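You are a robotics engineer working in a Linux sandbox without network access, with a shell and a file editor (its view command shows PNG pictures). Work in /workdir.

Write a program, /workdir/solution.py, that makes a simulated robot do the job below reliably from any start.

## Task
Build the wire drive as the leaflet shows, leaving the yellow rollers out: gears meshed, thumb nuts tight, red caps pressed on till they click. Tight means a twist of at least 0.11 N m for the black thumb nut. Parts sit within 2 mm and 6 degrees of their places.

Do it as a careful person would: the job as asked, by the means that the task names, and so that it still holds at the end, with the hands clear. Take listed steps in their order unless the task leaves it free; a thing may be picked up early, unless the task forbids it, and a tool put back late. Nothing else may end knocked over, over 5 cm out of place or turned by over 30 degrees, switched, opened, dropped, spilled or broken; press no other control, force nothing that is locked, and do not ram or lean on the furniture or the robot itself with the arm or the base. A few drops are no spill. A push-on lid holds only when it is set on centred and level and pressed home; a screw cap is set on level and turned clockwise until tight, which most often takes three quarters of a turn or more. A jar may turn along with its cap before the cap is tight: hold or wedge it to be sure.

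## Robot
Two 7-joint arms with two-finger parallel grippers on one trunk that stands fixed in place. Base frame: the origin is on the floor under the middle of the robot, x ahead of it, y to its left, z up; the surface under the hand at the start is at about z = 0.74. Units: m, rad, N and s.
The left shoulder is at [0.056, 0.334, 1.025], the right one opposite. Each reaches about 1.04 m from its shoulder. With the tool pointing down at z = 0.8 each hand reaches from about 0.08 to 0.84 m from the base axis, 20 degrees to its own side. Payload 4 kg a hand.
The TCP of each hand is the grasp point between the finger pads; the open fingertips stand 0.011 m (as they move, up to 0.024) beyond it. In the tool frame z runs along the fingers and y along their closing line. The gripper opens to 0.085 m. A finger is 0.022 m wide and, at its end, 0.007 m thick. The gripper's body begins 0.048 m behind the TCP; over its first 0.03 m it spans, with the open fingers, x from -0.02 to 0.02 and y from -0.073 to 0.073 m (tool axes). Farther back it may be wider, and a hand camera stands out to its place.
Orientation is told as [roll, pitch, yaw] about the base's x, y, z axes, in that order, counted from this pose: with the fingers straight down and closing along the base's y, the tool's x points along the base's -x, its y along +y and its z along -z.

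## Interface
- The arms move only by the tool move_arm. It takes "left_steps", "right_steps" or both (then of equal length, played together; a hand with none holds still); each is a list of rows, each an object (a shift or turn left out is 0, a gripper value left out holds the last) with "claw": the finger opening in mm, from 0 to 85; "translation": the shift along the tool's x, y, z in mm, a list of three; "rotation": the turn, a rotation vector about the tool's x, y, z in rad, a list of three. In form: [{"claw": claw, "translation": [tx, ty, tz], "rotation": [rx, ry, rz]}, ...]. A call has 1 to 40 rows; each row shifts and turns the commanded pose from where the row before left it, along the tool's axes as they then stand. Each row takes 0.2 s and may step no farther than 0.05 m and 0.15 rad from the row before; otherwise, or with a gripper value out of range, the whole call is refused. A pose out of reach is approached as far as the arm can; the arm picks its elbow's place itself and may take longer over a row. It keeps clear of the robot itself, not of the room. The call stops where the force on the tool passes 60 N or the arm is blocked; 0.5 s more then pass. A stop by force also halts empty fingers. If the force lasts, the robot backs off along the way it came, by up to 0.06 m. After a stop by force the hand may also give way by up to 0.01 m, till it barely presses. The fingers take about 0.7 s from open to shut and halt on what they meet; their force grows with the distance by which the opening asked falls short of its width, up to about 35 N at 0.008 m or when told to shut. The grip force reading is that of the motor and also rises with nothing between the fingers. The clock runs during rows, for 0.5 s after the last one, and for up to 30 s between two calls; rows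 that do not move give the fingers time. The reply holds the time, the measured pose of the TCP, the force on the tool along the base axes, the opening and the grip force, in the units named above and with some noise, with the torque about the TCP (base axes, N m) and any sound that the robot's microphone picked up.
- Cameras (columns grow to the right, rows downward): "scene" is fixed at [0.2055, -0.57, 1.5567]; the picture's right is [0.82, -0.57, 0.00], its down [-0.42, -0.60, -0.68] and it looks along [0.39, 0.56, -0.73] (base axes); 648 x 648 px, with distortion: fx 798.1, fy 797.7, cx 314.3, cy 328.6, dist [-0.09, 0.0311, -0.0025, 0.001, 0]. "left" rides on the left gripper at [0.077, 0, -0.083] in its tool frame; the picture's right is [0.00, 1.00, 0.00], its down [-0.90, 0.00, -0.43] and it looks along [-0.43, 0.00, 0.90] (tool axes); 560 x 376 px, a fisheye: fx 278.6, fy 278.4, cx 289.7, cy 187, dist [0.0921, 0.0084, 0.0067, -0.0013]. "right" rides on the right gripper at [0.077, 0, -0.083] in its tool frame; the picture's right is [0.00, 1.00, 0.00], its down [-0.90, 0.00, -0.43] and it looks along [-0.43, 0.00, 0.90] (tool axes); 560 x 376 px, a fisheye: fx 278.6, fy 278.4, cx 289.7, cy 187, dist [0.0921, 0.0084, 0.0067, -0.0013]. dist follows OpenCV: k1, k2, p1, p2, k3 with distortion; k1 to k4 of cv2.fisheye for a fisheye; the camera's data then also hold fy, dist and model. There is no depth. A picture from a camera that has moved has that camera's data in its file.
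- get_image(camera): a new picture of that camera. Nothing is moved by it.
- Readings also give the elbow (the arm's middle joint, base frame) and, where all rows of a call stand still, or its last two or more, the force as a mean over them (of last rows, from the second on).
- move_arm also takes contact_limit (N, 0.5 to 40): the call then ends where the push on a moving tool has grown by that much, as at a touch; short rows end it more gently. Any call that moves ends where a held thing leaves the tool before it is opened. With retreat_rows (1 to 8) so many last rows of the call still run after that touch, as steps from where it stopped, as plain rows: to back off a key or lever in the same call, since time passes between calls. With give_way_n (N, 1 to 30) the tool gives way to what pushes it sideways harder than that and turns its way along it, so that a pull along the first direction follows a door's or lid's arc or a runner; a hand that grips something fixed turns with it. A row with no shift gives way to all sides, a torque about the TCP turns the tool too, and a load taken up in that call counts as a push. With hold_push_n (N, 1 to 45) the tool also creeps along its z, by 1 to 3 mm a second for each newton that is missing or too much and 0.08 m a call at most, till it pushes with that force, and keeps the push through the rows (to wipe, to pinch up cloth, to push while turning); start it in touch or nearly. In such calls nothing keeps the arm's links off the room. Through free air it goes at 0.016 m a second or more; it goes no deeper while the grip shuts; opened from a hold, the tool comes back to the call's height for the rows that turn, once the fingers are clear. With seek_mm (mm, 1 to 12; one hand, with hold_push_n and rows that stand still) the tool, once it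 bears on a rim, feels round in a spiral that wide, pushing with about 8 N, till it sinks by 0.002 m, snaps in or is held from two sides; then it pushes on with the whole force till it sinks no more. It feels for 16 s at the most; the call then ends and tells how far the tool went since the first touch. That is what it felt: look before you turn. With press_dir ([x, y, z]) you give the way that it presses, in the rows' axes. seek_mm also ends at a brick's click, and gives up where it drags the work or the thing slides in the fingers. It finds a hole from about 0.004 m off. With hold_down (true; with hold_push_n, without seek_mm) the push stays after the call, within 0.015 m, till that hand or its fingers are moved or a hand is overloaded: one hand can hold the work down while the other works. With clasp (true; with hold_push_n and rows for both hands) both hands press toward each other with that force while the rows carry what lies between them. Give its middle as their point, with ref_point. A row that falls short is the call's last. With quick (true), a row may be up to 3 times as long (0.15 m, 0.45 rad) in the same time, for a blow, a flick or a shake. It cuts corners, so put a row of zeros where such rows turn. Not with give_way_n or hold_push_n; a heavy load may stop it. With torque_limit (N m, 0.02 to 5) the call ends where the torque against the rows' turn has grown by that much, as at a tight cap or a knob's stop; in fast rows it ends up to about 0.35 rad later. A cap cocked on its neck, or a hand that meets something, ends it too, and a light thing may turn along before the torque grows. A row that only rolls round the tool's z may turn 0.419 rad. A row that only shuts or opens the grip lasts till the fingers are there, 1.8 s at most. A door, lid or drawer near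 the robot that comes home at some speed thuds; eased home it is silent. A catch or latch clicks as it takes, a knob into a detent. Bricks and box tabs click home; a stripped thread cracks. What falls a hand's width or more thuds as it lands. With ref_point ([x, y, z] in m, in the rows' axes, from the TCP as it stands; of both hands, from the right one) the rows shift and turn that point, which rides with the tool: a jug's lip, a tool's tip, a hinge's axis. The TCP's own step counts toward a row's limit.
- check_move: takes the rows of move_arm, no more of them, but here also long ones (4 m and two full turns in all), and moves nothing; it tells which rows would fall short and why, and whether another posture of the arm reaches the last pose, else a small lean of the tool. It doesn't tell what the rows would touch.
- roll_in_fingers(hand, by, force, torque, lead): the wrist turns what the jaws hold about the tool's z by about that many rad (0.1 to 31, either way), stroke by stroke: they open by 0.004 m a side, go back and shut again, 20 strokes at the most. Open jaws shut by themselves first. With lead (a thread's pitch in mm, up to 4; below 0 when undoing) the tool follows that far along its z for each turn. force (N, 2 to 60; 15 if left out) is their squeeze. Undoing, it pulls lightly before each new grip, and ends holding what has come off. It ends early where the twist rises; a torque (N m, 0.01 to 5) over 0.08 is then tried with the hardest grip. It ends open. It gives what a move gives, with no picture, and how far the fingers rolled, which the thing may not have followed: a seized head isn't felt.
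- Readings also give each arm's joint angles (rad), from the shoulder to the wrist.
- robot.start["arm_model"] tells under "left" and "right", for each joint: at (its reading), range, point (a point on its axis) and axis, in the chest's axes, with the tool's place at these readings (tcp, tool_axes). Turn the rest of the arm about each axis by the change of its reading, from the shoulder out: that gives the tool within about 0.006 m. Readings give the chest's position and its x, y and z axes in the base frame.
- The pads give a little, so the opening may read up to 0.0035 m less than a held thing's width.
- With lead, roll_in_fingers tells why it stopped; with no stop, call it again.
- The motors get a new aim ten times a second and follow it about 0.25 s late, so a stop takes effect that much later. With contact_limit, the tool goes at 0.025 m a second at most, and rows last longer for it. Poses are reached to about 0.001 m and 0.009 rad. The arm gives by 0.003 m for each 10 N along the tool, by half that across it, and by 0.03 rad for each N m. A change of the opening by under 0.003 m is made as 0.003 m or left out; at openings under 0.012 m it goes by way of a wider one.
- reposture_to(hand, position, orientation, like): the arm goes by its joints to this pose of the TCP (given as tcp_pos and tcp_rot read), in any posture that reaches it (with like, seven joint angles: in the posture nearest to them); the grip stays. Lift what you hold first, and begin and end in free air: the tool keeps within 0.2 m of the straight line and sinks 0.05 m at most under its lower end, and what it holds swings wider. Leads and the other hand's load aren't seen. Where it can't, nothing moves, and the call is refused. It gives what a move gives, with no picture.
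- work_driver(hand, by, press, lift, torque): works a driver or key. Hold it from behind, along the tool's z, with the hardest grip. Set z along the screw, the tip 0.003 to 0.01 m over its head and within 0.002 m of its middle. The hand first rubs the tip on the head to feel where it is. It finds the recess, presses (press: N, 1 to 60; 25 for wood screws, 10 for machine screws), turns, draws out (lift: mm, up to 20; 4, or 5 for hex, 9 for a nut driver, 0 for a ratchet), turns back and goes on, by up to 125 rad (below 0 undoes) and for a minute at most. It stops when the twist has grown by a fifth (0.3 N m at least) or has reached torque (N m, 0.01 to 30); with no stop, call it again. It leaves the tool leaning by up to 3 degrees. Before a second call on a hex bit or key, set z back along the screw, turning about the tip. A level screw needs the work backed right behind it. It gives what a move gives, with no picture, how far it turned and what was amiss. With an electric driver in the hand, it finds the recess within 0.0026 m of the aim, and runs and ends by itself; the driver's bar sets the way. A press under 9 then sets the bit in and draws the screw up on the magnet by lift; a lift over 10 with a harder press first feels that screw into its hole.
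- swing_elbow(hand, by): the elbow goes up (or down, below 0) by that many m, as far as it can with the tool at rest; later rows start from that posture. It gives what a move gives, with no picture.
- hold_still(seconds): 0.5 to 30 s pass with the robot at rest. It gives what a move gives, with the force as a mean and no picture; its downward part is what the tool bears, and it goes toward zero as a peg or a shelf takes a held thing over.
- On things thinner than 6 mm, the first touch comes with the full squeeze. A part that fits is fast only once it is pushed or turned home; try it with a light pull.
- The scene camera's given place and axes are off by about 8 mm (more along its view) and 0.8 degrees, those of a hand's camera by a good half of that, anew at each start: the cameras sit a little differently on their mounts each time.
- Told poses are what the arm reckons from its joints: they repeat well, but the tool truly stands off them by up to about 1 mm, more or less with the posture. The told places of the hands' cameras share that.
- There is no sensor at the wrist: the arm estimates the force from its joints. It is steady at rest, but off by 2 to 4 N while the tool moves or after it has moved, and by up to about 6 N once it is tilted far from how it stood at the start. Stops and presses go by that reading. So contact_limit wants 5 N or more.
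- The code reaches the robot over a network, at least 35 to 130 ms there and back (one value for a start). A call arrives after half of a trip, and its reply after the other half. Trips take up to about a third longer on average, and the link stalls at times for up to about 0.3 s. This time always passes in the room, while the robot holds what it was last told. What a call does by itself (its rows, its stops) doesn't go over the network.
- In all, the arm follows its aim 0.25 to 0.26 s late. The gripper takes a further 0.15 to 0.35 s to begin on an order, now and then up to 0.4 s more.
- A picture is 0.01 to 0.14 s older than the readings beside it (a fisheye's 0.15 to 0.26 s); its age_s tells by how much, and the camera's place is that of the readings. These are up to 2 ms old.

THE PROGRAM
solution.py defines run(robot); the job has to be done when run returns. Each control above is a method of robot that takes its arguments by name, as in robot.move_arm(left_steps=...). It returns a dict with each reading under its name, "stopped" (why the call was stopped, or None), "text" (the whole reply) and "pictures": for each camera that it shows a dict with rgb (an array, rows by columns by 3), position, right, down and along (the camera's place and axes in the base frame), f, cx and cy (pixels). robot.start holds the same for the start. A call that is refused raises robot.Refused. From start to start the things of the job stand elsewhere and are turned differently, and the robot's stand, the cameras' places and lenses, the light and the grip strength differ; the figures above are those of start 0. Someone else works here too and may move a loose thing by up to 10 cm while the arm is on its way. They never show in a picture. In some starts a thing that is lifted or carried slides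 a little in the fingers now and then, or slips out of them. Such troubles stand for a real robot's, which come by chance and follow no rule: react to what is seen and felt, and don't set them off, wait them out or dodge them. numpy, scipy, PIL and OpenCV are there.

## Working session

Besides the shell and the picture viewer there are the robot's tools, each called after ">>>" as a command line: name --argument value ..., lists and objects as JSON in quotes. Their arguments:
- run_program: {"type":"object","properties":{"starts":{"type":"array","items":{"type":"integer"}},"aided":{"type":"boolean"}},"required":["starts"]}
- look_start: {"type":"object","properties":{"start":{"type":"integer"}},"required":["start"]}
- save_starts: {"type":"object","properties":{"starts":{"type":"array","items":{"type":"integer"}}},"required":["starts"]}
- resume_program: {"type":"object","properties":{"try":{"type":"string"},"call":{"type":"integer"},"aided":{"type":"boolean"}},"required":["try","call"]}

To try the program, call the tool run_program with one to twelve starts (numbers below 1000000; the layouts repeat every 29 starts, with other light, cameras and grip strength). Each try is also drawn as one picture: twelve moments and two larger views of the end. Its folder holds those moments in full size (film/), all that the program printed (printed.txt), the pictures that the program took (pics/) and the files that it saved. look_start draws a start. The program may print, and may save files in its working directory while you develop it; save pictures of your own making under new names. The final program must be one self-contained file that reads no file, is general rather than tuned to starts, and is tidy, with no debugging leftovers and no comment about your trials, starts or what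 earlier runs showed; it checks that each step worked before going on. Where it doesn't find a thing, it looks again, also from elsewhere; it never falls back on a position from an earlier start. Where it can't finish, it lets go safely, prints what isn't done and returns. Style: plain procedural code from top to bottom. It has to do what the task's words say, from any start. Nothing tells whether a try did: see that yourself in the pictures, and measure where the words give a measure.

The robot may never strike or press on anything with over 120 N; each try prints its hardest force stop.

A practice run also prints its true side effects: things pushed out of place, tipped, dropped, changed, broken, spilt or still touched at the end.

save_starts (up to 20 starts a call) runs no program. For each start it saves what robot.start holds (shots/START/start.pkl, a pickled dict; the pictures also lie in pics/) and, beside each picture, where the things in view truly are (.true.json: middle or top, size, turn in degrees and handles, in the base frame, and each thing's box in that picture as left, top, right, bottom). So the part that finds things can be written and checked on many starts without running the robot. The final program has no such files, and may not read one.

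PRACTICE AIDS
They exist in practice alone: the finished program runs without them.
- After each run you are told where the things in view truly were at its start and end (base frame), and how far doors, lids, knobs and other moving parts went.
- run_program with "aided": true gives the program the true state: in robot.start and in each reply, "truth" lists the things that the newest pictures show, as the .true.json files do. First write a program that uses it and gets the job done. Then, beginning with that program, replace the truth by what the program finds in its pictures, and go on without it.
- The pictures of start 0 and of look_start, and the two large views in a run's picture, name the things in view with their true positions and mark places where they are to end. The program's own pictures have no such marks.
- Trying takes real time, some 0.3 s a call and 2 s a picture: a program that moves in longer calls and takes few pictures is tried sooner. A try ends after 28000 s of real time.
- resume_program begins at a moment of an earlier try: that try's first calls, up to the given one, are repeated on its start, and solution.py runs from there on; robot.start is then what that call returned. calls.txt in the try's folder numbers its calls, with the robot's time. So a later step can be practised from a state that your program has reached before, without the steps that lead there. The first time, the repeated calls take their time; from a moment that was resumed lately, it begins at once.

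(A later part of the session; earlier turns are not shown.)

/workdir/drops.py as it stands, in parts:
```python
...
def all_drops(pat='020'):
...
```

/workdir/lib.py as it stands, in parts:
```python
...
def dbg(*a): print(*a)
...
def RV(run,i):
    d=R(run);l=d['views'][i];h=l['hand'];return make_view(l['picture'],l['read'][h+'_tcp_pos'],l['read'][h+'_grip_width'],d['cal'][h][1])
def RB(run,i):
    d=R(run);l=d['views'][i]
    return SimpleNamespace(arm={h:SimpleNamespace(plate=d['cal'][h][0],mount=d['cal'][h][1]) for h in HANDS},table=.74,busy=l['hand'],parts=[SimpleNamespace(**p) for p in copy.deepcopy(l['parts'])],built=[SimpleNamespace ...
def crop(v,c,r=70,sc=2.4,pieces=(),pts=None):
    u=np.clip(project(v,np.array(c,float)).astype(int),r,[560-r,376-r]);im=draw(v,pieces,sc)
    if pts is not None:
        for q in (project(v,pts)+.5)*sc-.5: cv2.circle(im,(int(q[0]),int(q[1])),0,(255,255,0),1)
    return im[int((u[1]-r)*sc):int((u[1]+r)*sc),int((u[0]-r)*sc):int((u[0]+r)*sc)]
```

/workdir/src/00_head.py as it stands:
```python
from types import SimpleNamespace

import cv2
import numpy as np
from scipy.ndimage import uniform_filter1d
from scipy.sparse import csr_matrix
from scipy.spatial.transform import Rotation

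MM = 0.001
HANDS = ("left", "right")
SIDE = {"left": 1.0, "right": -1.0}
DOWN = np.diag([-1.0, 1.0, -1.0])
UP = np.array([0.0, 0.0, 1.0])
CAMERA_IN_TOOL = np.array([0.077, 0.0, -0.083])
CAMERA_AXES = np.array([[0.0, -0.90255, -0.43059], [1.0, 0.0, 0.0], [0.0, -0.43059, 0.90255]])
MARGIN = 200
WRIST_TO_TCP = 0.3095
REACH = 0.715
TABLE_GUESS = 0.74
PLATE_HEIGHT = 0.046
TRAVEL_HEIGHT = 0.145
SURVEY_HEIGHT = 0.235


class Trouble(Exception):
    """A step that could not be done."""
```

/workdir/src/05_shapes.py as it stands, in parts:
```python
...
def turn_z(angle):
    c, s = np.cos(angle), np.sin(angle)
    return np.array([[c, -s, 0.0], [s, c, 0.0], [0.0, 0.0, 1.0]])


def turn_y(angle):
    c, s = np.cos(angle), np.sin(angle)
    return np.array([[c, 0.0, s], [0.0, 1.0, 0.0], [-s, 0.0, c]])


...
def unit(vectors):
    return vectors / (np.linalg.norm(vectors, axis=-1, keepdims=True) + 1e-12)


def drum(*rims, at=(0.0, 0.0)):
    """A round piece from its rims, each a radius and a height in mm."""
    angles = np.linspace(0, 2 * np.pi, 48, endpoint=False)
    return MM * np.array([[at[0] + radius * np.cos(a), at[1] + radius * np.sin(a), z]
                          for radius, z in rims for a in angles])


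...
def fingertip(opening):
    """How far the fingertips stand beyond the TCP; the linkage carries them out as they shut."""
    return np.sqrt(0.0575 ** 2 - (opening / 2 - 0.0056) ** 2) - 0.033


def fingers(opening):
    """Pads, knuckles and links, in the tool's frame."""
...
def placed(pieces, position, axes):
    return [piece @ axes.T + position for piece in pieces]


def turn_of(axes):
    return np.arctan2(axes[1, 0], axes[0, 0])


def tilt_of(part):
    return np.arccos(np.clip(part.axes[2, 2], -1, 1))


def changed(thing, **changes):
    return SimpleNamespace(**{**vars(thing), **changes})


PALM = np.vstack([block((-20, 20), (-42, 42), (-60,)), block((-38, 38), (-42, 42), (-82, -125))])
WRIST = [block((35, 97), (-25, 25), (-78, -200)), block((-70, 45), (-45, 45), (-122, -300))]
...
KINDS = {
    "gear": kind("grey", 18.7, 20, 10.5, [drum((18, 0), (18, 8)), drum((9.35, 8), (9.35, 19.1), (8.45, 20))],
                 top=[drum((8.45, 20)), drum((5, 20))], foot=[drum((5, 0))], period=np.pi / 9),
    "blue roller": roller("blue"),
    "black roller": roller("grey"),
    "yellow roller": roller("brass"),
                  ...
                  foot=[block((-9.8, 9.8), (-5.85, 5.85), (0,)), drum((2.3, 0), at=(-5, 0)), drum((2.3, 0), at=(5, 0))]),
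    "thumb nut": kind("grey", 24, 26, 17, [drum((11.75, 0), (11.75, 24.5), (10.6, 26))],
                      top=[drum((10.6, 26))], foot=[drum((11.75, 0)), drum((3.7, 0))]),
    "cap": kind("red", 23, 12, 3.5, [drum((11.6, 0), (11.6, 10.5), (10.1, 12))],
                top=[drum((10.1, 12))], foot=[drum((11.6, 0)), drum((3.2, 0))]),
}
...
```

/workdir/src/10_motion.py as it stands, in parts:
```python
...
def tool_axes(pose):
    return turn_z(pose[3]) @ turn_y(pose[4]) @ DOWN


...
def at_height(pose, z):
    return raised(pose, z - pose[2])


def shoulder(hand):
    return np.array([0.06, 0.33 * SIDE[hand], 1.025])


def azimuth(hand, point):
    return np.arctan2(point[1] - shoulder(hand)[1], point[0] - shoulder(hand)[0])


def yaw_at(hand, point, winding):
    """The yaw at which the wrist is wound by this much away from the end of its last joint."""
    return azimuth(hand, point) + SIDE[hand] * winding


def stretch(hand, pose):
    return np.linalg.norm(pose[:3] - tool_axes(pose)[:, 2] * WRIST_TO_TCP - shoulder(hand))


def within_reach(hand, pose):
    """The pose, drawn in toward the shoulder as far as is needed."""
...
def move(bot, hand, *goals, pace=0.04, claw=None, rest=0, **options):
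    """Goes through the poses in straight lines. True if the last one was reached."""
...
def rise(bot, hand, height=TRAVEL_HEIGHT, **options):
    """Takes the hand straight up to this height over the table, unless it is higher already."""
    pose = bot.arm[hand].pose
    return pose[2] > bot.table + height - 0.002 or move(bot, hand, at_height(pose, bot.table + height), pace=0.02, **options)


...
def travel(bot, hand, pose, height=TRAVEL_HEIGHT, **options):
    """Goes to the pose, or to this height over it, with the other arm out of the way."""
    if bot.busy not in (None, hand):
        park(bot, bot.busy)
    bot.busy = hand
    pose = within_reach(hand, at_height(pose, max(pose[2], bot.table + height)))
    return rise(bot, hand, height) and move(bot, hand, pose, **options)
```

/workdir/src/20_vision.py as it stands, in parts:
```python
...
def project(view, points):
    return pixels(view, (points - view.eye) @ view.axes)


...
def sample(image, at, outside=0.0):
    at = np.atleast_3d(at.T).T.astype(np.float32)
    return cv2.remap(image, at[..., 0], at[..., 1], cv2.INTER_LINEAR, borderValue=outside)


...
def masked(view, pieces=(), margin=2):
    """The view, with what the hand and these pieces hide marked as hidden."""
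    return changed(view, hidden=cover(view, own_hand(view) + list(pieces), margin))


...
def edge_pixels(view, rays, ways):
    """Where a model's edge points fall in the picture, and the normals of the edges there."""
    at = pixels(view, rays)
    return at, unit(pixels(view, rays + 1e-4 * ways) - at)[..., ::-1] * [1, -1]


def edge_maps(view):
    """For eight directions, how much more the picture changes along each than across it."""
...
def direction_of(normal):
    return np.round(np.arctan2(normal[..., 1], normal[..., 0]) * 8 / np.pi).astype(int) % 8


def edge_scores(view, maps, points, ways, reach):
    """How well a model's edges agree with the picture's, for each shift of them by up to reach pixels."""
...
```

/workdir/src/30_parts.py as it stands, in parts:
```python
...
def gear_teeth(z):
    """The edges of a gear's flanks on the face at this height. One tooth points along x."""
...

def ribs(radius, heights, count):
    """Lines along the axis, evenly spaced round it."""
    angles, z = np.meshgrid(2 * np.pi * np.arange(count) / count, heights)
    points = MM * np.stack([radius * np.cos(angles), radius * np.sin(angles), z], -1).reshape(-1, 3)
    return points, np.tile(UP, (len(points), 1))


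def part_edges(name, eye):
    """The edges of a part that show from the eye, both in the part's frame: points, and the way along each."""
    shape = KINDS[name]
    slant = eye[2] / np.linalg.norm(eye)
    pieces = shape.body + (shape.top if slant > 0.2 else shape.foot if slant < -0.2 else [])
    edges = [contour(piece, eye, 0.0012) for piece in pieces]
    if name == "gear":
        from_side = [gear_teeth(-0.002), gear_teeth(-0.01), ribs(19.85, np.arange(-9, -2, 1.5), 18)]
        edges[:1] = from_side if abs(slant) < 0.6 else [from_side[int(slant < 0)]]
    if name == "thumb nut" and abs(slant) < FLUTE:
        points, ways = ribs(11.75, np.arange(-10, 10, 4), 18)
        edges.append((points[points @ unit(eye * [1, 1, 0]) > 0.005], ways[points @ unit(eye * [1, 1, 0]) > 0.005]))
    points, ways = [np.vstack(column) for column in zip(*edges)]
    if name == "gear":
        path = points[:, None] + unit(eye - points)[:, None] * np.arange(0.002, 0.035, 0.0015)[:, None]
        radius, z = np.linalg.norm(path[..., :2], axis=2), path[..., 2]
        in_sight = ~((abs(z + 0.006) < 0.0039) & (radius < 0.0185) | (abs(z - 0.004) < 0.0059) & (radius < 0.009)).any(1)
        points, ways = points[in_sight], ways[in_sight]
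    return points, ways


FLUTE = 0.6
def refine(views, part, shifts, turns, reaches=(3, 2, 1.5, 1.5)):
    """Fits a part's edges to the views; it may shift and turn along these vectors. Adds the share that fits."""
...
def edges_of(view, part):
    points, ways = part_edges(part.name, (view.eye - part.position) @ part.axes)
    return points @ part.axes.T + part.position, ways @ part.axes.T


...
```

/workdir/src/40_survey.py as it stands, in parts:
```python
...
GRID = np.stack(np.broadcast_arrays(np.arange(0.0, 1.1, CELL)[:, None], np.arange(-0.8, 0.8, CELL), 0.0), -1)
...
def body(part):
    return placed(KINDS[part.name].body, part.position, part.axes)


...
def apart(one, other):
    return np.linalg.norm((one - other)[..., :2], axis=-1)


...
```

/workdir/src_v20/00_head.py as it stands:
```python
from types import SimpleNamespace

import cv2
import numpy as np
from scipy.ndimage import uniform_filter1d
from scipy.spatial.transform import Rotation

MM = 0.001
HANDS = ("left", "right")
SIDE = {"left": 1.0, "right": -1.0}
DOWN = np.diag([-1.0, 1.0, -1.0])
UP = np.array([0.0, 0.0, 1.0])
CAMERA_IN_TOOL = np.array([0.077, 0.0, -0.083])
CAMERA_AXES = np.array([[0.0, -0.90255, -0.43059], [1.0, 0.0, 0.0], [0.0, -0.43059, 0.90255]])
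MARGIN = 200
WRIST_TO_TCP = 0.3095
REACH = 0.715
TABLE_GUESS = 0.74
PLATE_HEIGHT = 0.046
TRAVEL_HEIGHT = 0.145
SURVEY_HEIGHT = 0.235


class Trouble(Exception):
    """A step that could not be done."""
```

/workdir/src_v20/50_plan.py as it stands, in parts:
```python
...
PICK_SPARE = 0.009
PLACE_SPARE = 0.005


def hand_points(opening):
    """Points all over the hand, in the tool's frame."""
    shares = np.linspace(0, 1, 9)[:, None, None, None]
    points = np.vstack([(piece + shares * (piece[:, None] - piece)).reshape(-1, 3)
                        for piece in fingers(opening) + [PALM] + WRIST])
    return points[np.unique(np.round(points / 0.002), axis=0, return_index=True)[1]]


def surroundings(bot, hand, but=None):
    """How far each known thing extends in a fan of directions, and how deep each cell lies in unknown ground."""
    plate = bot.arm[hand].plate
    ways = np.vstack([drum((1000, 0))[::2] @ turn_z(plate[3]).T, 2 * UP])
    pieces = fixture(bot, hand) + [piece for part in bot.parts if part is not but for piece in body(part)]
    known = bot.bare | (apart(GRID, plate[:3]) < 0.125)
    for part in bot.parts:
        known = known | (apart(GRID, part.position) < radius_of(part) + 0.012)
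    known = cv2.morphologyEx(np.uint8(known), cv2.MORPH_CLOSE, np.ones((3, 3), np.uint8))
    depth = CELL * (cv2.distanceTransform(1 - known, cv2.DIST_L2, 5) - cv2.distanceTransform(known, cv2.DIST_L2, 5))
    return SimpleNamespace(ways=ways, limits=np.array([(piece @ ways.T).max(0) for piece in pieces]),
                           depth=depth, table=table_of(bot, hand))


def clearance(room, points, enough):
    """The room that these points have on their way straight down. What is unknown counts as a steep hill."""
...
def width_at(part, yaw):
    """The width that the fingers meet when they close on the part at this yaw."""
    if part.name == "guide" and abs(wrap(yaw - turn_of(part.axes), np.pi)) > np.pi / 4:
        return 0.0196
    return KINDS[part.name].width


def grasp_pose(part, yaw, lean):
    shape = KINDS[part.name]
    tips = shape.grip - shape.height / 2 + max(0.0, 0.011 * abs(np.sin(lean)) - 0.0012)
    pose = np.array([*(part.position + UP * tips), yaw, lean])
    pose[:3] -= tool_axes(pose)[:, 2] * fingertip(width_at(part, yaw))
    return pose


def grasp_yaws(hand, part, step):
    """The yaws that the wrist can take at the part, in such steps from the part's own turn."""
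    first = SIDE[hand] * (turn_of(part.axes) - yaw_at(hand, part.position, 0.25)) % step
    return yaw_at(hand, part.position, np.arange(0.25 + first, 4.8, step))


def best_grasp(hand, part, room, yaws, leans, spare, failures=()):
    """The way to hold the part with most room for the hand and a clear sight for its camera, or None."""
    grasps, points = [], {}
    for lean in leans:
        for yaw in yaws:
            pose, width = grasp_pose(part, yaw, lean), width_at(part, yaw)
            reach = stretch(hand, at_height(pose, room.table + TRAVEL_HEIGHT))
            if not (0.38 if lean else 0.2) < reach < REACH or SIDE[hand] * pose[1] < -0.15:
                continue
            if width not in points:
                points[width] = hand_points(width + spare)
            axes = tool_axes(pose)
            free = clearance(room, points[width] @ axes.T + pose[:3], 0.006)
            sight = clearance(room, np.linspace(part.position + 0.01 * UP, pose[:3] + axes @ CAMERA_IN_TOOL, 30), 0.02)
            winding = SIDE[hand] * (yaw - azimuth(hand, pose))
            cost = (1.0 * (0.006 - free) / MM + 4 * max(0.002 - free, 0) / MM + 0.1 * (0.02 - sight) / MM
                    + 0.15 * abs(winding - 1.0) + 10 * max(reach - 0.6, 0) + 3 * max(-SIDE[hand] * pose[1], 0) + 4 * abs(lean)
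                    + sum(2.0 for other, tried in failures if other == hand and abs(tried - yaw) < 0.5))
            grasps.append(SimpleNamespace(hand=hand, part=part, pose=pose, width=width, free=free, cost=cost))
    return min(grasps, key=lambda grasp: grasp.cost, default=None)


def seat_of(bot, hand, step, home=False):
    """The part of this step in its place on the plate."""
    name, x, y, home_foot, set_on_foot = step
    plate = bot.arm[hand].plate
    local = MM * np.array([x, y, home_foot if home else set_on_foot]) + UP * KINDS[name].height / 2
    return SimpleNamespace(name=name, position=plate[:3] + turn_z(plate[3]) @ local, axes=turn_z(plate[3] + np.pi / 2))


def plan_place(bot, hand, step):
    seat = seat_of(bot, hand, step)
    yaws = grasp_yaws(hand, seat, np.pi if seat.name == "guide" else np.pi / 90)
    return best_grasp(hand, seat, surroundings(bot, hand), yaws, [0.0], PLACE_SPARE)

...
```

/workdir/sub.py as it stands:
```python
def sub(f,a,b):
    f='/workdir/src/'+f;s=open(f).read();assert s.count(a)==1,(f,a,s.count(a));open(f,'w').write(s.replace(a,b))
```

View /workdir/v/d1.png

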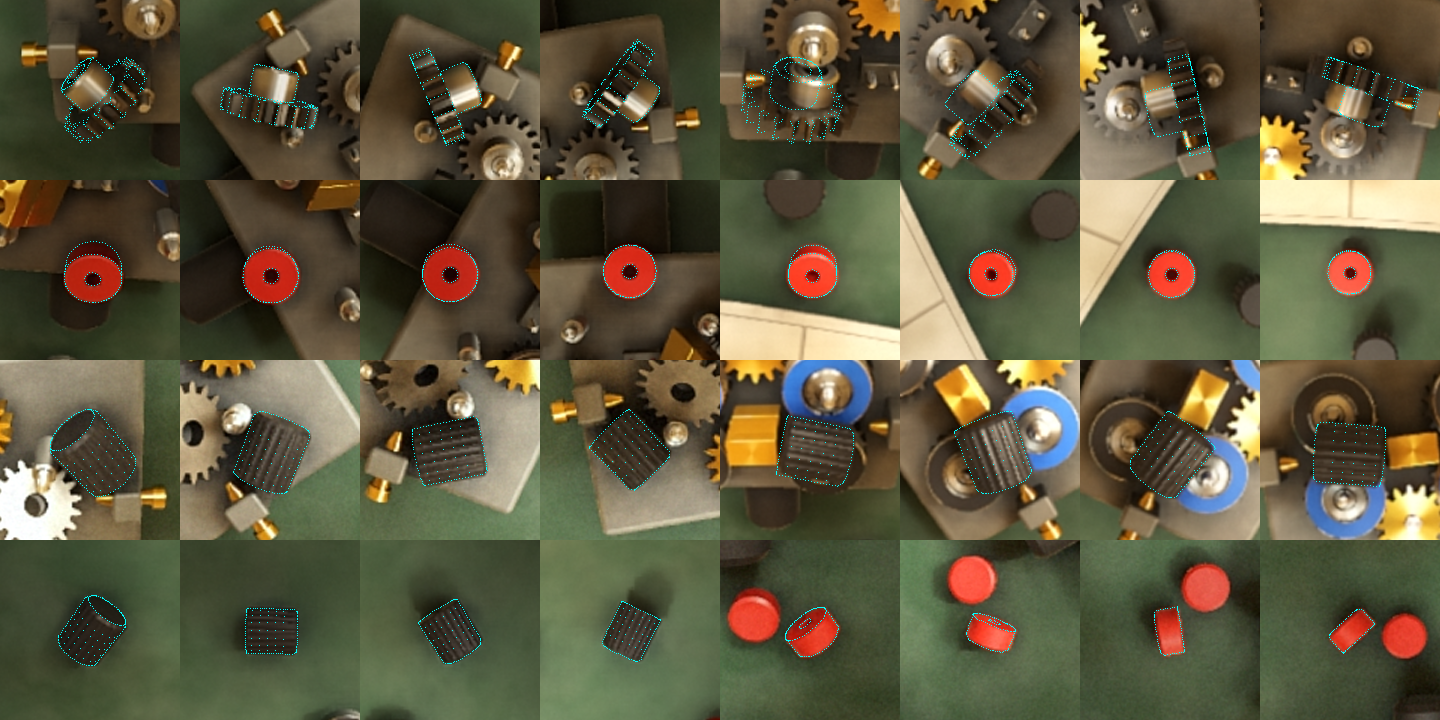

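```bash
cd /workdir && python3 - <<'E'
from sub import sub
sub('05_shapes.py','''(10.6, 26))],
                      top=[drum((10.6, 26))], foot=[drum((11.75, 0)), drum((3.7, 0))]),''','''(10.6, 26))],
                      foot=[drum((11.75, 0)), drum((3.7, 0))]),''')
sub('05_shapes.py','''(10.1, 12))],
                top=[drum((10.1, 12))], foot=[drum((11.6, 0)), drum((3.2, 0))]),''','''(10.1, 12))],
                foot=[drum((11.6, 0)), drum((3.2, 0))]),''')
sub('30_parts.py','''        from_side = [gear_teeth(-0.002), gear_teeth(-0.01), ribs(19.85, np.arange(-9, -2, 1.5), 18)]
        edges[:1] = from_side if abs(slant) < 0.6 else [from_side[int(slant < 0)]]
    if name == "thumb nut" and abs(slant) < FLUTE:
        points, ways = ribs(11.75, np.arange(-10, 10, 4), 18)
        edges.append((points[points @ unit(eye * [1, 1, 0]) > 0.005], ways[points @ unit(eye * [1, 1, 0]) > 0.005]))
''','''        faces = [gear_teeth(-0.002), gear_teeth(-0.01)]
        if abs(slant) > 0.6:
            edges[0] = faces[int(slant < 0)]
        else:
            edges[:1] = [(points[::2], ways[::2]) for points, ways in faces] + [ribs(19.85, np.arange(-9, -2, 1.5))]
    if name == "thumb nut" and abs(slant) < 0.6:
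        points, ways = ribs(11.75, np.arange(-10, 10, 4))
        in_front = points @ unit(eye * [1, 1, 0]) > 0.005
        edges.append((points[in_front], ways[in_front]))
''')
sub('30_parts.py','def ribs(radius, heights, count):','def ribs(radius, heights):')
sub('30_parts.py','2 * np.pi * np.arange(count) / count, heights','2 * np.pi * np.arange(18) / 18, heights')
sub('30_parts.py','FLUTE = 0.6\n','')
sub('10_motion.py','''    pose = within_reach(hand, at_height(pose, max(pose[2], bot.table + height)))
    return rise(bot, hand, height) and move(bot, hand, pose, **options)''','''    if not rise(bot, hand, height):
        return False
    start, goal = bot.arm[hand].pose, within_reach(hand, at_height(pose, max(pose[2], bot.table + height)))
    swings_wide = abs(goal[3] - start[3]) > 1.2 and max(abs(start[4]), abs(goal[4])) > 0.3
    upright = [within_reach(hand, end * [1, 1, 1, 1, 0]) for end in (start, goal) if swings_wide]
    return move(bot, hand, *upright, goal, **options)''')
E
cat > src/35_strays.py <<'E'
# ---------------------------------------------------------------- measuring a part that lies any way up

def all_ways(count):
    """Turns that point the z axis evenly in all directions."""
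    return np.array([turn_z(2.4 * k) @ turn_y(np.arccos(1 - (2 * k + 1) / count)) for k in range(count)])


def colour_share(views, name, spots):
    """How much of a part's colour shows round each spot, in the views that have it in sight."""
    seen, shares = 0.01, 0.0
    for view in views:
        brass, red, blue = view.yellow > 0.22, view.red > 0.6, (view.yellow < -0.42) & (view.red < 0.1)
        colours = {"brass": brass, "red": red & ~brass, "blue": blue, "grey": (view.solid > 0.5) & ~(brass | red | blue)}
        size = int(KINDS[name].width * view.focal[0] / np.linalg.norm(spots.mean(0) - view.eye))
        columns, rows = np.clip(np.int32(project(view, spots)), 0, np.array(view.hidden.shape[::-1]) - 1).T
        in_sight = view.hidden[rows, columns] == 0
        seen = seen + in_sight
        shares = shares + in_sight * cv2.blur(np.float32(colours[KINDS[name].colour]), (size, size))[rows, columns]
    return shares / seen


def sweep(views, name, spots):
    """Tries a part in every turn at each of these spots. Returns those whose edges agree best with the views."""
    period = KINDS[name].period
    twists = np.arange(0, period, min(period / 3, 0.3)) if period else [0.0]
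    turns = np.concatenate([all_ways(250) @ turn_z(twist) for twist in twists])
    sights = all_ways(500)[:, :, 2]
    models = np.array([[column[np.linspace(0, len(column) - 1, 100).astype(int)] for column in part_edges(name, 0.2 * sight)]
                       for sight in sights])
    maps = [np.array([cv2.dilate(layer, np.ones((3, 3), np.uint8))[::2, ::2] for layer in edge_maps(view)]) for view in views]
    maps = [layers - layers.mean(0) for layers in maps]
    tiles = np.unique(np.floor((spots - spots.min(0)) / 0.03), axis=0, return_inverse=True)[1].ravel()
    found = []
    for tile in range(tiles.max() + 1):
        near = spots[tiles == tile]
        middle, scores = near.mean(0), 0
        for view, layers in zip(views, maps):
            model = models[((view.eye - middle) @ turns @ sights.T).argmax(1)] @ (turns.transpose(0, 2, 1) @ view.axes)[:, None]
            at, normal = edge_pixels(view, model[:, 0] + (middle - view.eye) @ view.axes, model[:, 1])
            strides = np.array([1, layers.shape[2]])
            cells, which = np.unique(np.int32((at + MARGIN + 1) // 2) @ strides + direction_of(normal) * layers[0].size, return_inverse=True)
            shifts, whose = np.unique(np.int32((project(view, near) - project(view, middle) + 1) // 2) @ strides, return_inverse=True)
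            sums = csr_matrix((np.ones(which.size, np.float32), which.ravel(), 100 * np.arange(len(turns) + 1)))
            scores = scores + (sums @ layers.take(cells[:, None] + shifts, mode="clip"))[:, whose] / (100 * len(views))
        found += [SimpleNamespace(name=name, position=near[scores[k].argmax()], axes=turns[k], score=scores[k].max())
                  for k in np.argsort(-scores.max(1))[:12]]
    return sorted(found, key=lambda part: -part.score)


def hole_contrast(views, part, end):
    """How much darker than its surround the place of the foot's hole is on this end (1 or -1), or None if it isn't seen."""
    face = part.position + end * part.axes[:, 2] * KINDS[part.name].height / 2
    at = (5, 0) if part.name == "guide" else (0, 0)
    shifts = MM * np.stack([*np.mgrid[-2:2.1:0.5, -2:2.1:0.5].reshape(2, -1), np.zeros(81)], 1)
    contrasts, weights = [], []
    for view in views:
        slant = end * unit(view.eye - face) @ part.axes[:, 2]
        if slant > 0.3 and sample(view.hidden, project(view, face[None]), 1)[0, 0] == 0:
            hole, ring = [np.log(sample(view.rgb, project(view, (shifts[:, None] + drum((radius, 0), at=at)[::3]) @ part.axes.T + face)).max(2) + 10)
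                          for radius in ((1, 4) if part.name == "guide" else (1.5, 6))]
            contrasts.append((np.percentile(ring, 30, axis=1) - hole.mean(1)).max())
            weights.append(slant ** 2)
    return np.average(contrasts, weights=weights) if weights else None


def right_way_up(views, part):
    """Turns the part's model over if its foot, the end with the hole, is the other one. A roller has no foot."""
    if "roller" in part.name:
        wrong = part.axes[2, 2] < 0
    else:
        top, foot = [hole_contrast(views, part, end) for end in (1, -1)]
        dbg("holes", top, foot)  #DBG
        wrong = part.name != "gear" and (0.15 if top is None else top) > (0.15 if foot is None else foot)
    return changed(part, axes=part.axes @ DOWN) if wrong else part


def locate(views, name, spots):
    """The place and turn of a part whose middle is at one of these spots, or None if its colour isn't there."""
    spots = spots[colour_share(views, name, spots) > (0.25 if name == "blue roller" else 0.45)]
    guesses = []
    for guess in sweep(views, name, spots) if len(spots) else []:
        if len(guesses) < 25 and not any(np.linalg.norm(guess.position - other.position) < 0.004
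                                         and guess.axes[:, 2] @ other.axes[:, 2] > 0.95 for other in guesses):
            guesses.append(guess)
    maps, fitted = [edge_maps(view) for view in views], []
    for guess in guesses:
        part = refine(views, guess, 0.002 * np.eye(3), 0.15 * np.eye(3), (3, 3, 2, 2, 1.5))
        scores = [edge_scores(view, layers, *edges_of(view, part), 0) for view, layers in zip(views, maps)]
        fitted.append(changed(part, score=np.mean(scores), coarse=guess.score))
    fitted.sort(key=lambda part: -part.score)  #DBG
    locate.all = fitted  #DBG
    return right_way_up(views, max(fitted, key=lambda part: part.score)) if fitted else None
E
python3 - <<'E'
s=open('/workdir/src/50_plan.py').read()
a=s.index('def hand_points');b=s.index('def surroundings')
s=s[:a]+'''@cache
def hand_points(opening):
    """Points all over the hand, in the tool's frame. The opening is in whole mm."""
    shares = np.linspace(0, 1, 9)[:, None, None, None]
    points = np.vstack([(piece + shares * (piece[:, None] - piece)).reshape(-1, 3)
                        for piece in fingers(MM * opening) + [PALM] + WRIST])
    return points[np.unique(np.round(points / 0.002), axis=0, return_index=True)[1]]


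def hand_at(pose, opening):
    return hand_points(round(opening / MM)) @ tool_axes(pose).T + pose[:3]


'''+s[b:]
a=s.index('def grasp_pose')
s=s[:a]+'''def grasp_yaws(hand, part, step):
    """The yaws that the wrist can take at the part, in such steps from the part's own turn."""
    first = SIDE[hand] * (turn_of(part.axes) - yaw_at(hand, part.position, 0.25)) % step
    return yaw_at(hand, part.position, np.arange(0.25 + first, 4.8, step))


def upright_grasps(part, yaws, spare, leans=(0.0,)):
    """Ways to take a part that stands on its foot."""
    shape = KINDS[part.name]
    for lean, yaw in product(leans, yaws):
        width = width_at(part, yaw)
        tips = shape.grip - shape.height / 2 + max(0.0, 0.011 * abs(np.sin(lean)) - 0.0012)
        pose = np.array([*(part.position + UP * tips), yaw, lean])
        pose[:3] -= tool_axes(pose)[:, 2] * fingertip(width)
        yield SimpleNamespace(part=part, pose=pose, width=width, opening=width + spare, cost=4 * abs(lean))


def pinches(part, closing):
    """Ways to pinch a part along about this line: how far up its axis, the width there, and how far askew."""
    shape = KINDS[part.name]
    x, y, z = np.arccos(np.minimum(abs(closing @ part.axes), 1))
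    if part.name == "guide":
        return [(0.0, 0.0196, x), (0.0, shape.width, y), (0.0, shape.height, z)]
    across = [(0.004, shape.width), (-0.006, 0.0395)] if part.name == "gear" else [(0.0, shape.width)]
    return [(up, width, np.pi / 2 - z) for up, width in across] + [(0.0, shape.height, z)]


def stray_grasps(hand, part):
    """Ways to take a part that lies askew, each with the lean at which it would stand most nearly upright."""
    shape, axis = KINDS[part.name], part.axes[:, 2]
    slack = np.arctan(shape.width / shape.height) / 2
    for yaw in grasp_yaws(hand, part, 0.1):
        ahead, closing, _ = turn_z(yaw).T
        swing = np.arctan2(axis @ ahead, axis[2])
        for (up, width, skew), lean in product(pinches(part, closing), np.linspace(*LEANS, 9)):
            if skew > (0.65 if part.name == "guide" else 0.35):
                continue
            by_ends = abs(axis @ closing) > 0.7
            end_lean = lean if by_ends else np.clip(lean - swing, *LEANS)
            left_over = np.pi / 2 if by_ends else abs(swing + end_lean - lean)
            axes, point = tool_axes([0, 0, 0, yaw, lean]), part.position + up * axis
            x, y, z = ((np.vstack(body(part)) - point) @ axes).T
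            for beyond, aside in product((0.008, 0.005, 0.002), (0.0, 0.006, -0.006)):
                if up > 0 and ((abs(x - aside) < 0.012) & (z < beyond + 0.001) & (abs(y) > width / 2 + 0.003)).any():
                    continue
                pose = np.array([*(point + axes @ [aside, 0.0, beyond - fingertip(width)]), yaw, lean])
                cost = 15 * skew + 10 * max(left_over - slack, 0) + 300 * (0.008 - beyond + abs(aside)) + abs(lean)
                yield SimpleNamespace(part=part, pose=pose, width=width, opening=width + 0.03 * skew + 0.006, cost=cost,
                                      end_lean=end_lean)


def best_grasp(hand, room, grasps, failures=()):
    """Of these ways to hold a part, that with most room for the hand and a clear sight for its camera, or None."""
    best = None
    for grasp in sorted(grasps, key=lambda grasp: grasp.cost):
        pose, (yaw, lean) = grasp.pose, grasp.pose[3:]
        reach = max(stretch(hand, pose), stretch(hand, at_height(pose, room.table + TRAVEL_HEIGHT)))
        cost = (grasp.cost + 0.15 * abs(SIDE[hand] * (yaw - azimuth(hand, pose)) - 1.0) + 10 * max(reach - 0.6, 0)
                + 3 * max(-SIDE[hand] * pose[1], 0) + 2 * sum(other == hand and abs(tried - yaw) < 0.5 for other, tried in failures))
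        if not (0.36 if lean else 0.2) < reach < REACH or SIDE[hand] * pose[1] < -0.15 or best and cost > best.cost:
            continue
        if hand_at(pose, grasp.width)[:, 2].min() < room.table + 0.001:
            continue
        free = clearance(room, hand_at(pose, grasp.opening), 0.006)
        eye = pose[:3] + tool_axes(pose) @ CAMERA_IN_TOOL
        sight = clearance(room, np.linspace(grasp.part.position + 0.01 * UP, eye, 30), 0.02)
        cost += (0.006 - free + 4 * max(0.002 - free, 0) + 0.1 * (0.02 - sight)) / MM
        if not best or cost < best.cost:
            best = changed(grasp, hand=hand, free=free, cost=cost)
    return best


def seat_of(bot, hand, step, home=False):
    """The part of this step in its place on the plate."""
    name, x, y, home_foot, set_on_foot = step
    plate = bot.arm[hand].plate
    local = MM * np.array([x, y, home_foot if home else set_on_foot]) + UP * KINDS[name].height / 2
    return SimpleNamespace(name=name, position=plate[:3] + turn_z(plate[3]) @ local, axes=turn_z(plate[3] + np.pi / 2))


def plan_place(bot, hand, step):
    seat = seat_of(bot, hand, step)
    yaws = grasp_yaws(hand, seat, np.pi if seat.name == "guide" else np.pi / 90)
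    return best_grasp(hand, surroundings(bot, hand), upright_grasps(seat, yaws, PLACE_SPARE))


def plan_pick(bot, step, parts):
    """The best grasp on any of these parts. It is 'direct' if the part can be fitted from that grasp."""
    grasps = []
    for hand in HANDS:
        place = plan_place(bot, hand, step)
        for part in parts:
            room = surroundings(bot, hand, but=part)
            fitting, any_yaws = [grasp_yaws(hand, part, turn if part.name == "guide" else 0.13) for turn in (np.pi, np.pi / 2)]
            direct = place and best_grasp(hand, room, upright_grasps(part, fitting, PICK_SPARE), part.failures)
            if direct:
                grasps.append(changed(direct, direct=True, cost=direct.cost + 0.5 * place.cost + 0.3 * (hand != bot.busy)))
            if not direct or direct.free < 0.003:
                other = best_grasp(hand, room, upright_grasps(part, any_yaws, PICK_SPARE, 0.15 * np.arange(-3, 4)), part.failures)
                if other:
                    grasps.append(changed(other, direct=False, cost=other.cost + 8))
    if not grasps:
        raise Trouble(f"the {step[0]} is out of reach")
    return min(grasps, key=lambda grasp: grasp.cost)


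def plan_rescue(bot, stray):
    """The best grasp on a stray part, by either hand."""
    grasps = []
    for hand in HANDS:
        part = changed(stray, position=stray.position + (bot.arm[hand].plate - bot.arm[stray.seen_by].plate)[:3])
        grasps.append(best_grasp(hand, surroundings(bot, hand), stray_grasps(hand, part), bot.failures))
    if not any(grasps):
        raise Trouble(f"the {stray.name} lies out of reach")
    return min(filter(None, grasps), key=lambda grasp: grasp.cost)


def carrying_pose(held, position, yaw, lean=0.0):
    """The pose of the hand that puts the held part's middle at this position."""
    pose = np.array([*position, yaw, lean])
    pose[:3] -= tool_axes(pose) @ held.offset
    return pose


def plan_set_down(bot, held, step):
    """A free spot on the mat from which the held part can be taken again and fitted: the pose to let go in."""
    hand = held.hand
    room = surroundings(bot, hand)
    plate = bot.arm[hand].plate[:3]
    takers = [taker for taker in HANDS if plan_place(bot, taker, step)]
    spots = GRID[::6, ::6][(room.depth[::6, ::6] < -0.04) & (apart(GRID[::6, ::6], plate) < 0.35)] + UP * room.table
    gaps = [clearance(room, spot[None], 0.06) for spot in spots]
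    for lean in held.lean * np.array([1.0, 0.6, 0.0]):
        pose = carrying_pose(held, np.zeros(3), 0.0, lean)
        lowest = min((np.vstack(KINDS[held.name].body) @ (tool_axes(pose) @ held.axes)[2]).min(),
                     hand_at(pose, held.width)[:, 2].min() - 0.0015)
        grasps = []
        for spot, gap in zip(spots, gaps):
            if gap > 0.04 and any(0.25 < apart(spot, shoulder(taker)) < 0.66 and SIDE[taker] * spot[1] > -0.12 for taker in takers):
                part = SimpleNamespace(position=spot - lowest * UP, axes=np.eye(3))
                cost = 200 * (0.06 - gap) + 15 * apart(spot, plate - [0.1, 0.0, 0.0])
                grasps += [SimpleNamespace(part=part, pose=carrying_pose(held, part.position, yaw, lean), width=held.width,
                                           opening=held.width + 0.016, cost=cost) for yaw in grasp_yaws(hand, part, 0.4)]
        grasp = best_grasp(hand, room, grasps)
        if grasp and grasp.free > 0.002:
            return grasp.pose
    raise Trouble(f"there is no free spot for the {held.name}")
'''
s=s.replace('PLACE_SPARE = 0.005\n','PLACE_SPARE = 0.005\nLEANS = (-0.6, 1.0)\n')
open('/workdir/src/50_plan.py','w').write(s)
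from sub import sub
sub('00_head.py','from types import','from functools import cache\nfrom itertools import product\nfrom types import')
E
python3 -V; cat > t_loc.py <<'E'
from drops import *
import sys
D=[d for d in all_drops() if len(d[1])>1]
sel=[int(a) for a in sys.argv[1:]] or range(len(D))
for n in sel:
    r,vs,name,t=D[n]
    views=[masked(RV(r,i)) for i in vs[1:]]
    c=np.array(t['centre'])
    spots=c+[.003,-.004,.002]+np.mgrid[-.014:.0145:.0015,-.014:.0145:.0015,-.014:.0145:.0015].reshape(3,-1).T
    t0=time.time();p=locate(views,name,spots);t1=time.time()
    bot=RB(r,vs[-1]);bot.failures=[];p.seen_by=bot.busy
    bot.parts=[q for q in bot.parts if apart(q.position,c)>.02]
    g=plan_rescue(bot,p)
    print(n,r,name,'tilt',t['tilt'],np.round((p.position-c)*1000,1),'tilt %.0f fit %.2f score %.3f colour %.2f'%(np.degrees(tilt_of(p)),p.fit,p.score,colour_share(views,name,c[None])[0]),'%.1fs %.1fs'%(t1-t0,time.time()-t1))
    print('      ',g.hand,g.pose[3:],'end %.2f w %.1f free %.1f cost %.1f'%(g.end_lean,g.width*1000,g.free*1000,g.cost))
    cv2.imwrite(f'v/loc{n}.png',np.hstack([crop(v,c,60,1.5,pieces=placed(fingers(g.opening)[:2],g.pose[:3],tool_axes(g.pose)),pts=edges_of(v,p)[0]) for v in views]))
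E
python3 t_loc.py
```

```text
Python 3.13.15
holes None None
0 020_start1 gear tilt 98 [ 0.1  0.6 -0.9] tilt 99 fit 0.70 score 0.305 colour 0.98 1.9s 0.6s
       left [ 0.62 -0.4 ] end 1.00 w 39.5 free 6.0 cost 5.0
1 020_start1 blue roller tilt 0 [-0.6  0.9 -0.1] tilt 0 fit 0.72 score 0.541 colour 0.48 1.2s 4.6s
       left [0.09 0.2 ] end 0.20 w 35.6 free 5.5 cost 7.0
holes None 1.2334975564890291
2 020_start1 guide tilt 146 [ 0.1  0.5 -0.8] tilt 146 fit 0.91 score 0.493 colour 0.81 1.9s 1.7s
       left [ 3.16 -0.4 ] end 1.00 w 12.0 free 2.1 cost 28.3
holes -0.0012374085412475433 None
3 020_start1 thumb nut tilt 0 [-0.3  0.4 -0.3] tilt 1 fit 0.86 score 0.473 colour 0.91 1.2s 0.5s
       left [0.75 0.  ] end -0.01 w 24.0 free 6.0 cost 0.0
holes None 1.5178506672015897
4 020_start1 cap tilt 180 [ 0.3  0.7 -0.6] tilt 178 fit 0.92 score 0.573 colour 0.88 1.1s 1.0s
       left [ 3.99 -0.6 ] end 1.00 w 23.0 free 3.9 cost 17.5
holes 1.7892417313102122 None
5 020_start1 gear tilt 25 [ 0.3  0.6 -0.8] tilt 25 fit 0.84 score 0.464 colour 0.94 1.8s 1.0s
       left [-0.02  0.2 ] end -0.24 w 18.7 free 6.0 cost 3.1
holes None 1.4263493112114785
6 020_start2 gear tilt 132 [0.1 0.1 0.5] tilt 132 fit 0.84 score 0.376 colour 0.97 1.8s 0.5s
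       right [-3.81 -0.6 ] end 1.00 w 39.5 free 3.2 cost 12.3
holes 0.07260533014629274 None
7 020_start2 gear tilt 0 [-0.2  0.2  0.9] tilt 1 fit 0.71 score 0.259 colour 0.99 1.8s 5.4s
       right [-1.55  0.  ] end -0.01 w 18.7 free 6.0 cost 4.4
holes 1.7125569921029982 None
8 020_start2 gear tilt 21 [-0.   0.2 -0.1] tilt 21 fit 0.87 score 0.434 colour 0.98 1.8s 0.7s
       right [-1.94  0.2 ] end -0.17 w 18.7 free 6.0 cost 2.8
holes 0.004772663116455078 None
9 020_start2 thumb nut tilt 90 [0.  0.3 0.3] tilt 90 fit 0.66 score 0.374 colour 1.00 1.3s 2.0s
       left [ 0.93 -0.2 ] end 1.00 w 24.0 free 0.4 cost 18.2
holes 0.13295841217041016 None
10 020_start2 cap tilt 90 [ 0.3 -0.1 -0.5] tilt 91 fit 0.79 score 0.468 colour 0.69 1.1s 0.4s
       left [ 0.74 -0.2 ] end 1.00 w 23.0 free 5.9 cost 4.6
holes 1.6250958345704756 None
11 020_start2 gear tilt 16 [ 0.  -0.6  0.7] tilt 17 fit 0.83 score 0.456 colour 0.98 1.8s 0.7s
       right [-1.95  0.2 ] end -0.09 w 18.7 free 6.0 cost 2.3
holes 2.0024121513144975 None
12 020_start28 gear tilt 19 [-0.3  0.3 -0.5] tilt 20 fit 0.82 score 0.419 colour 0.92 1.8s 0.7s
       left [-0.02 -0.2 ] end -0.55 w 39.5 free 6.0 cost 2.7
holes 1.0216307640075684 None
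13 020_start28 gear tilt 92 [ 0.1  0.2 -0.9] tilt 92 fit 0.68 score 0.231 colour 0.96 2.1s 1.3s
       left [3.37 0.4 ] end -0.60 w 39.5 free 1.9 cost 17.2
holes 0.014221689412491304 None
14 020_start28 guide tilt 44 [-0.4 -0.  -1.5] tilt 44 fit 0.81 score 0.497 colour 1.00 2.0s 1.6s
       left [-0.14  0.  ] end -0.60 w 19.6 free -2.0 cost 33.2
holes -0.016593456268310547 None
15 020_start28 thumb nut tilt 90 [-0.3  0.3 -0.6] tilt 90 fit 0.76 score 0.410 colour 0.95 1.2s 0.3s
       left [2.78 0.6 ] end -0.60 w 24.0 free 6.0 cost 2.0
holes -0.00516956557807405 None
16 020_start28 cap tilt 50 [-0.9 -0.   0.2] tilt 51 fit 0.93 score 0.491 colour 0.68 1.1s 0.2s
       left [1.08 0.  ] end 0.88 w 23.0 free 6.0 cost 1.7
holes None None
17 020_start5 thumb nut tilt 91 [-0.9  1.1  1.7] tilt 89 fit 0.53 score 0.262 colour 0.97 1.3s 0.4s
       right [-1.73  0.  ] end 1.00 w 24.0 free 5.9 cost 5.7
holes 1.0033285360723565 None
18 020_start5 cap tilt 180 [-1.3  0.7  3.2] tilt 173 fit 0.86 score 0.550 colour 0.92 1.1s 0.6s
       left [ 0.26 -0.6 ] end 1.00 w 23.0 free 6.0 cost 13.9
holes None 0.256472110748291
19 020_start5 thumb nut tilt 90 [-0.5  0.7  0.6] tilt 89 fit 0.74 score 0.331 colour 0.94 1.2s 0.2s
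       left [ 2.87 -0.2 ] end 1.00 w 24.0 free 6.0 cost 2.3
holes None 0.3370060920715332
20 020_start9 thumb nut tilt 90 [ 0.5 -0.7 -0.2] tilt 90 fit 0.75 score 0.342 colour 0.94 1.1s 0.3s
       left [ 4.23 -0.2 ] end 1.00 w 24.0 free 6.0 cost 2.2
holes 0.01546040267313604 None
21 020_start9 thumb nut tilt 0 [-0.2 -0.1 -1.2] tilt 1 fit 0.78 score 0.382 colour 0.91 1.3s 0.4s
       right [-1.84  0.2 ] end 0.22 w 24.0 free 6.0 cost 0.4
holes 4.502063860049384e-06 None
22 020_start9 cap tilt 22 [-0.4  0.4 -0.5] tilt 21 fit 0.87 score 0.429 colour 0.88 1.1s 1.9s
       left [0.63 0.  ] end 0.34 w 23.0 free 5.6 cost 6.5
holes -0.015535831451416014 None
23 020_start9 cap tilt 90 [-0.3  0.1  1.4] tilt 90 fit 0.96 score 0.491 colour 0.67 1.2s 0.2s
       right [-3.08  0.6 ] end -0.60 w 23.0 free 5.2 cost 2.9
```

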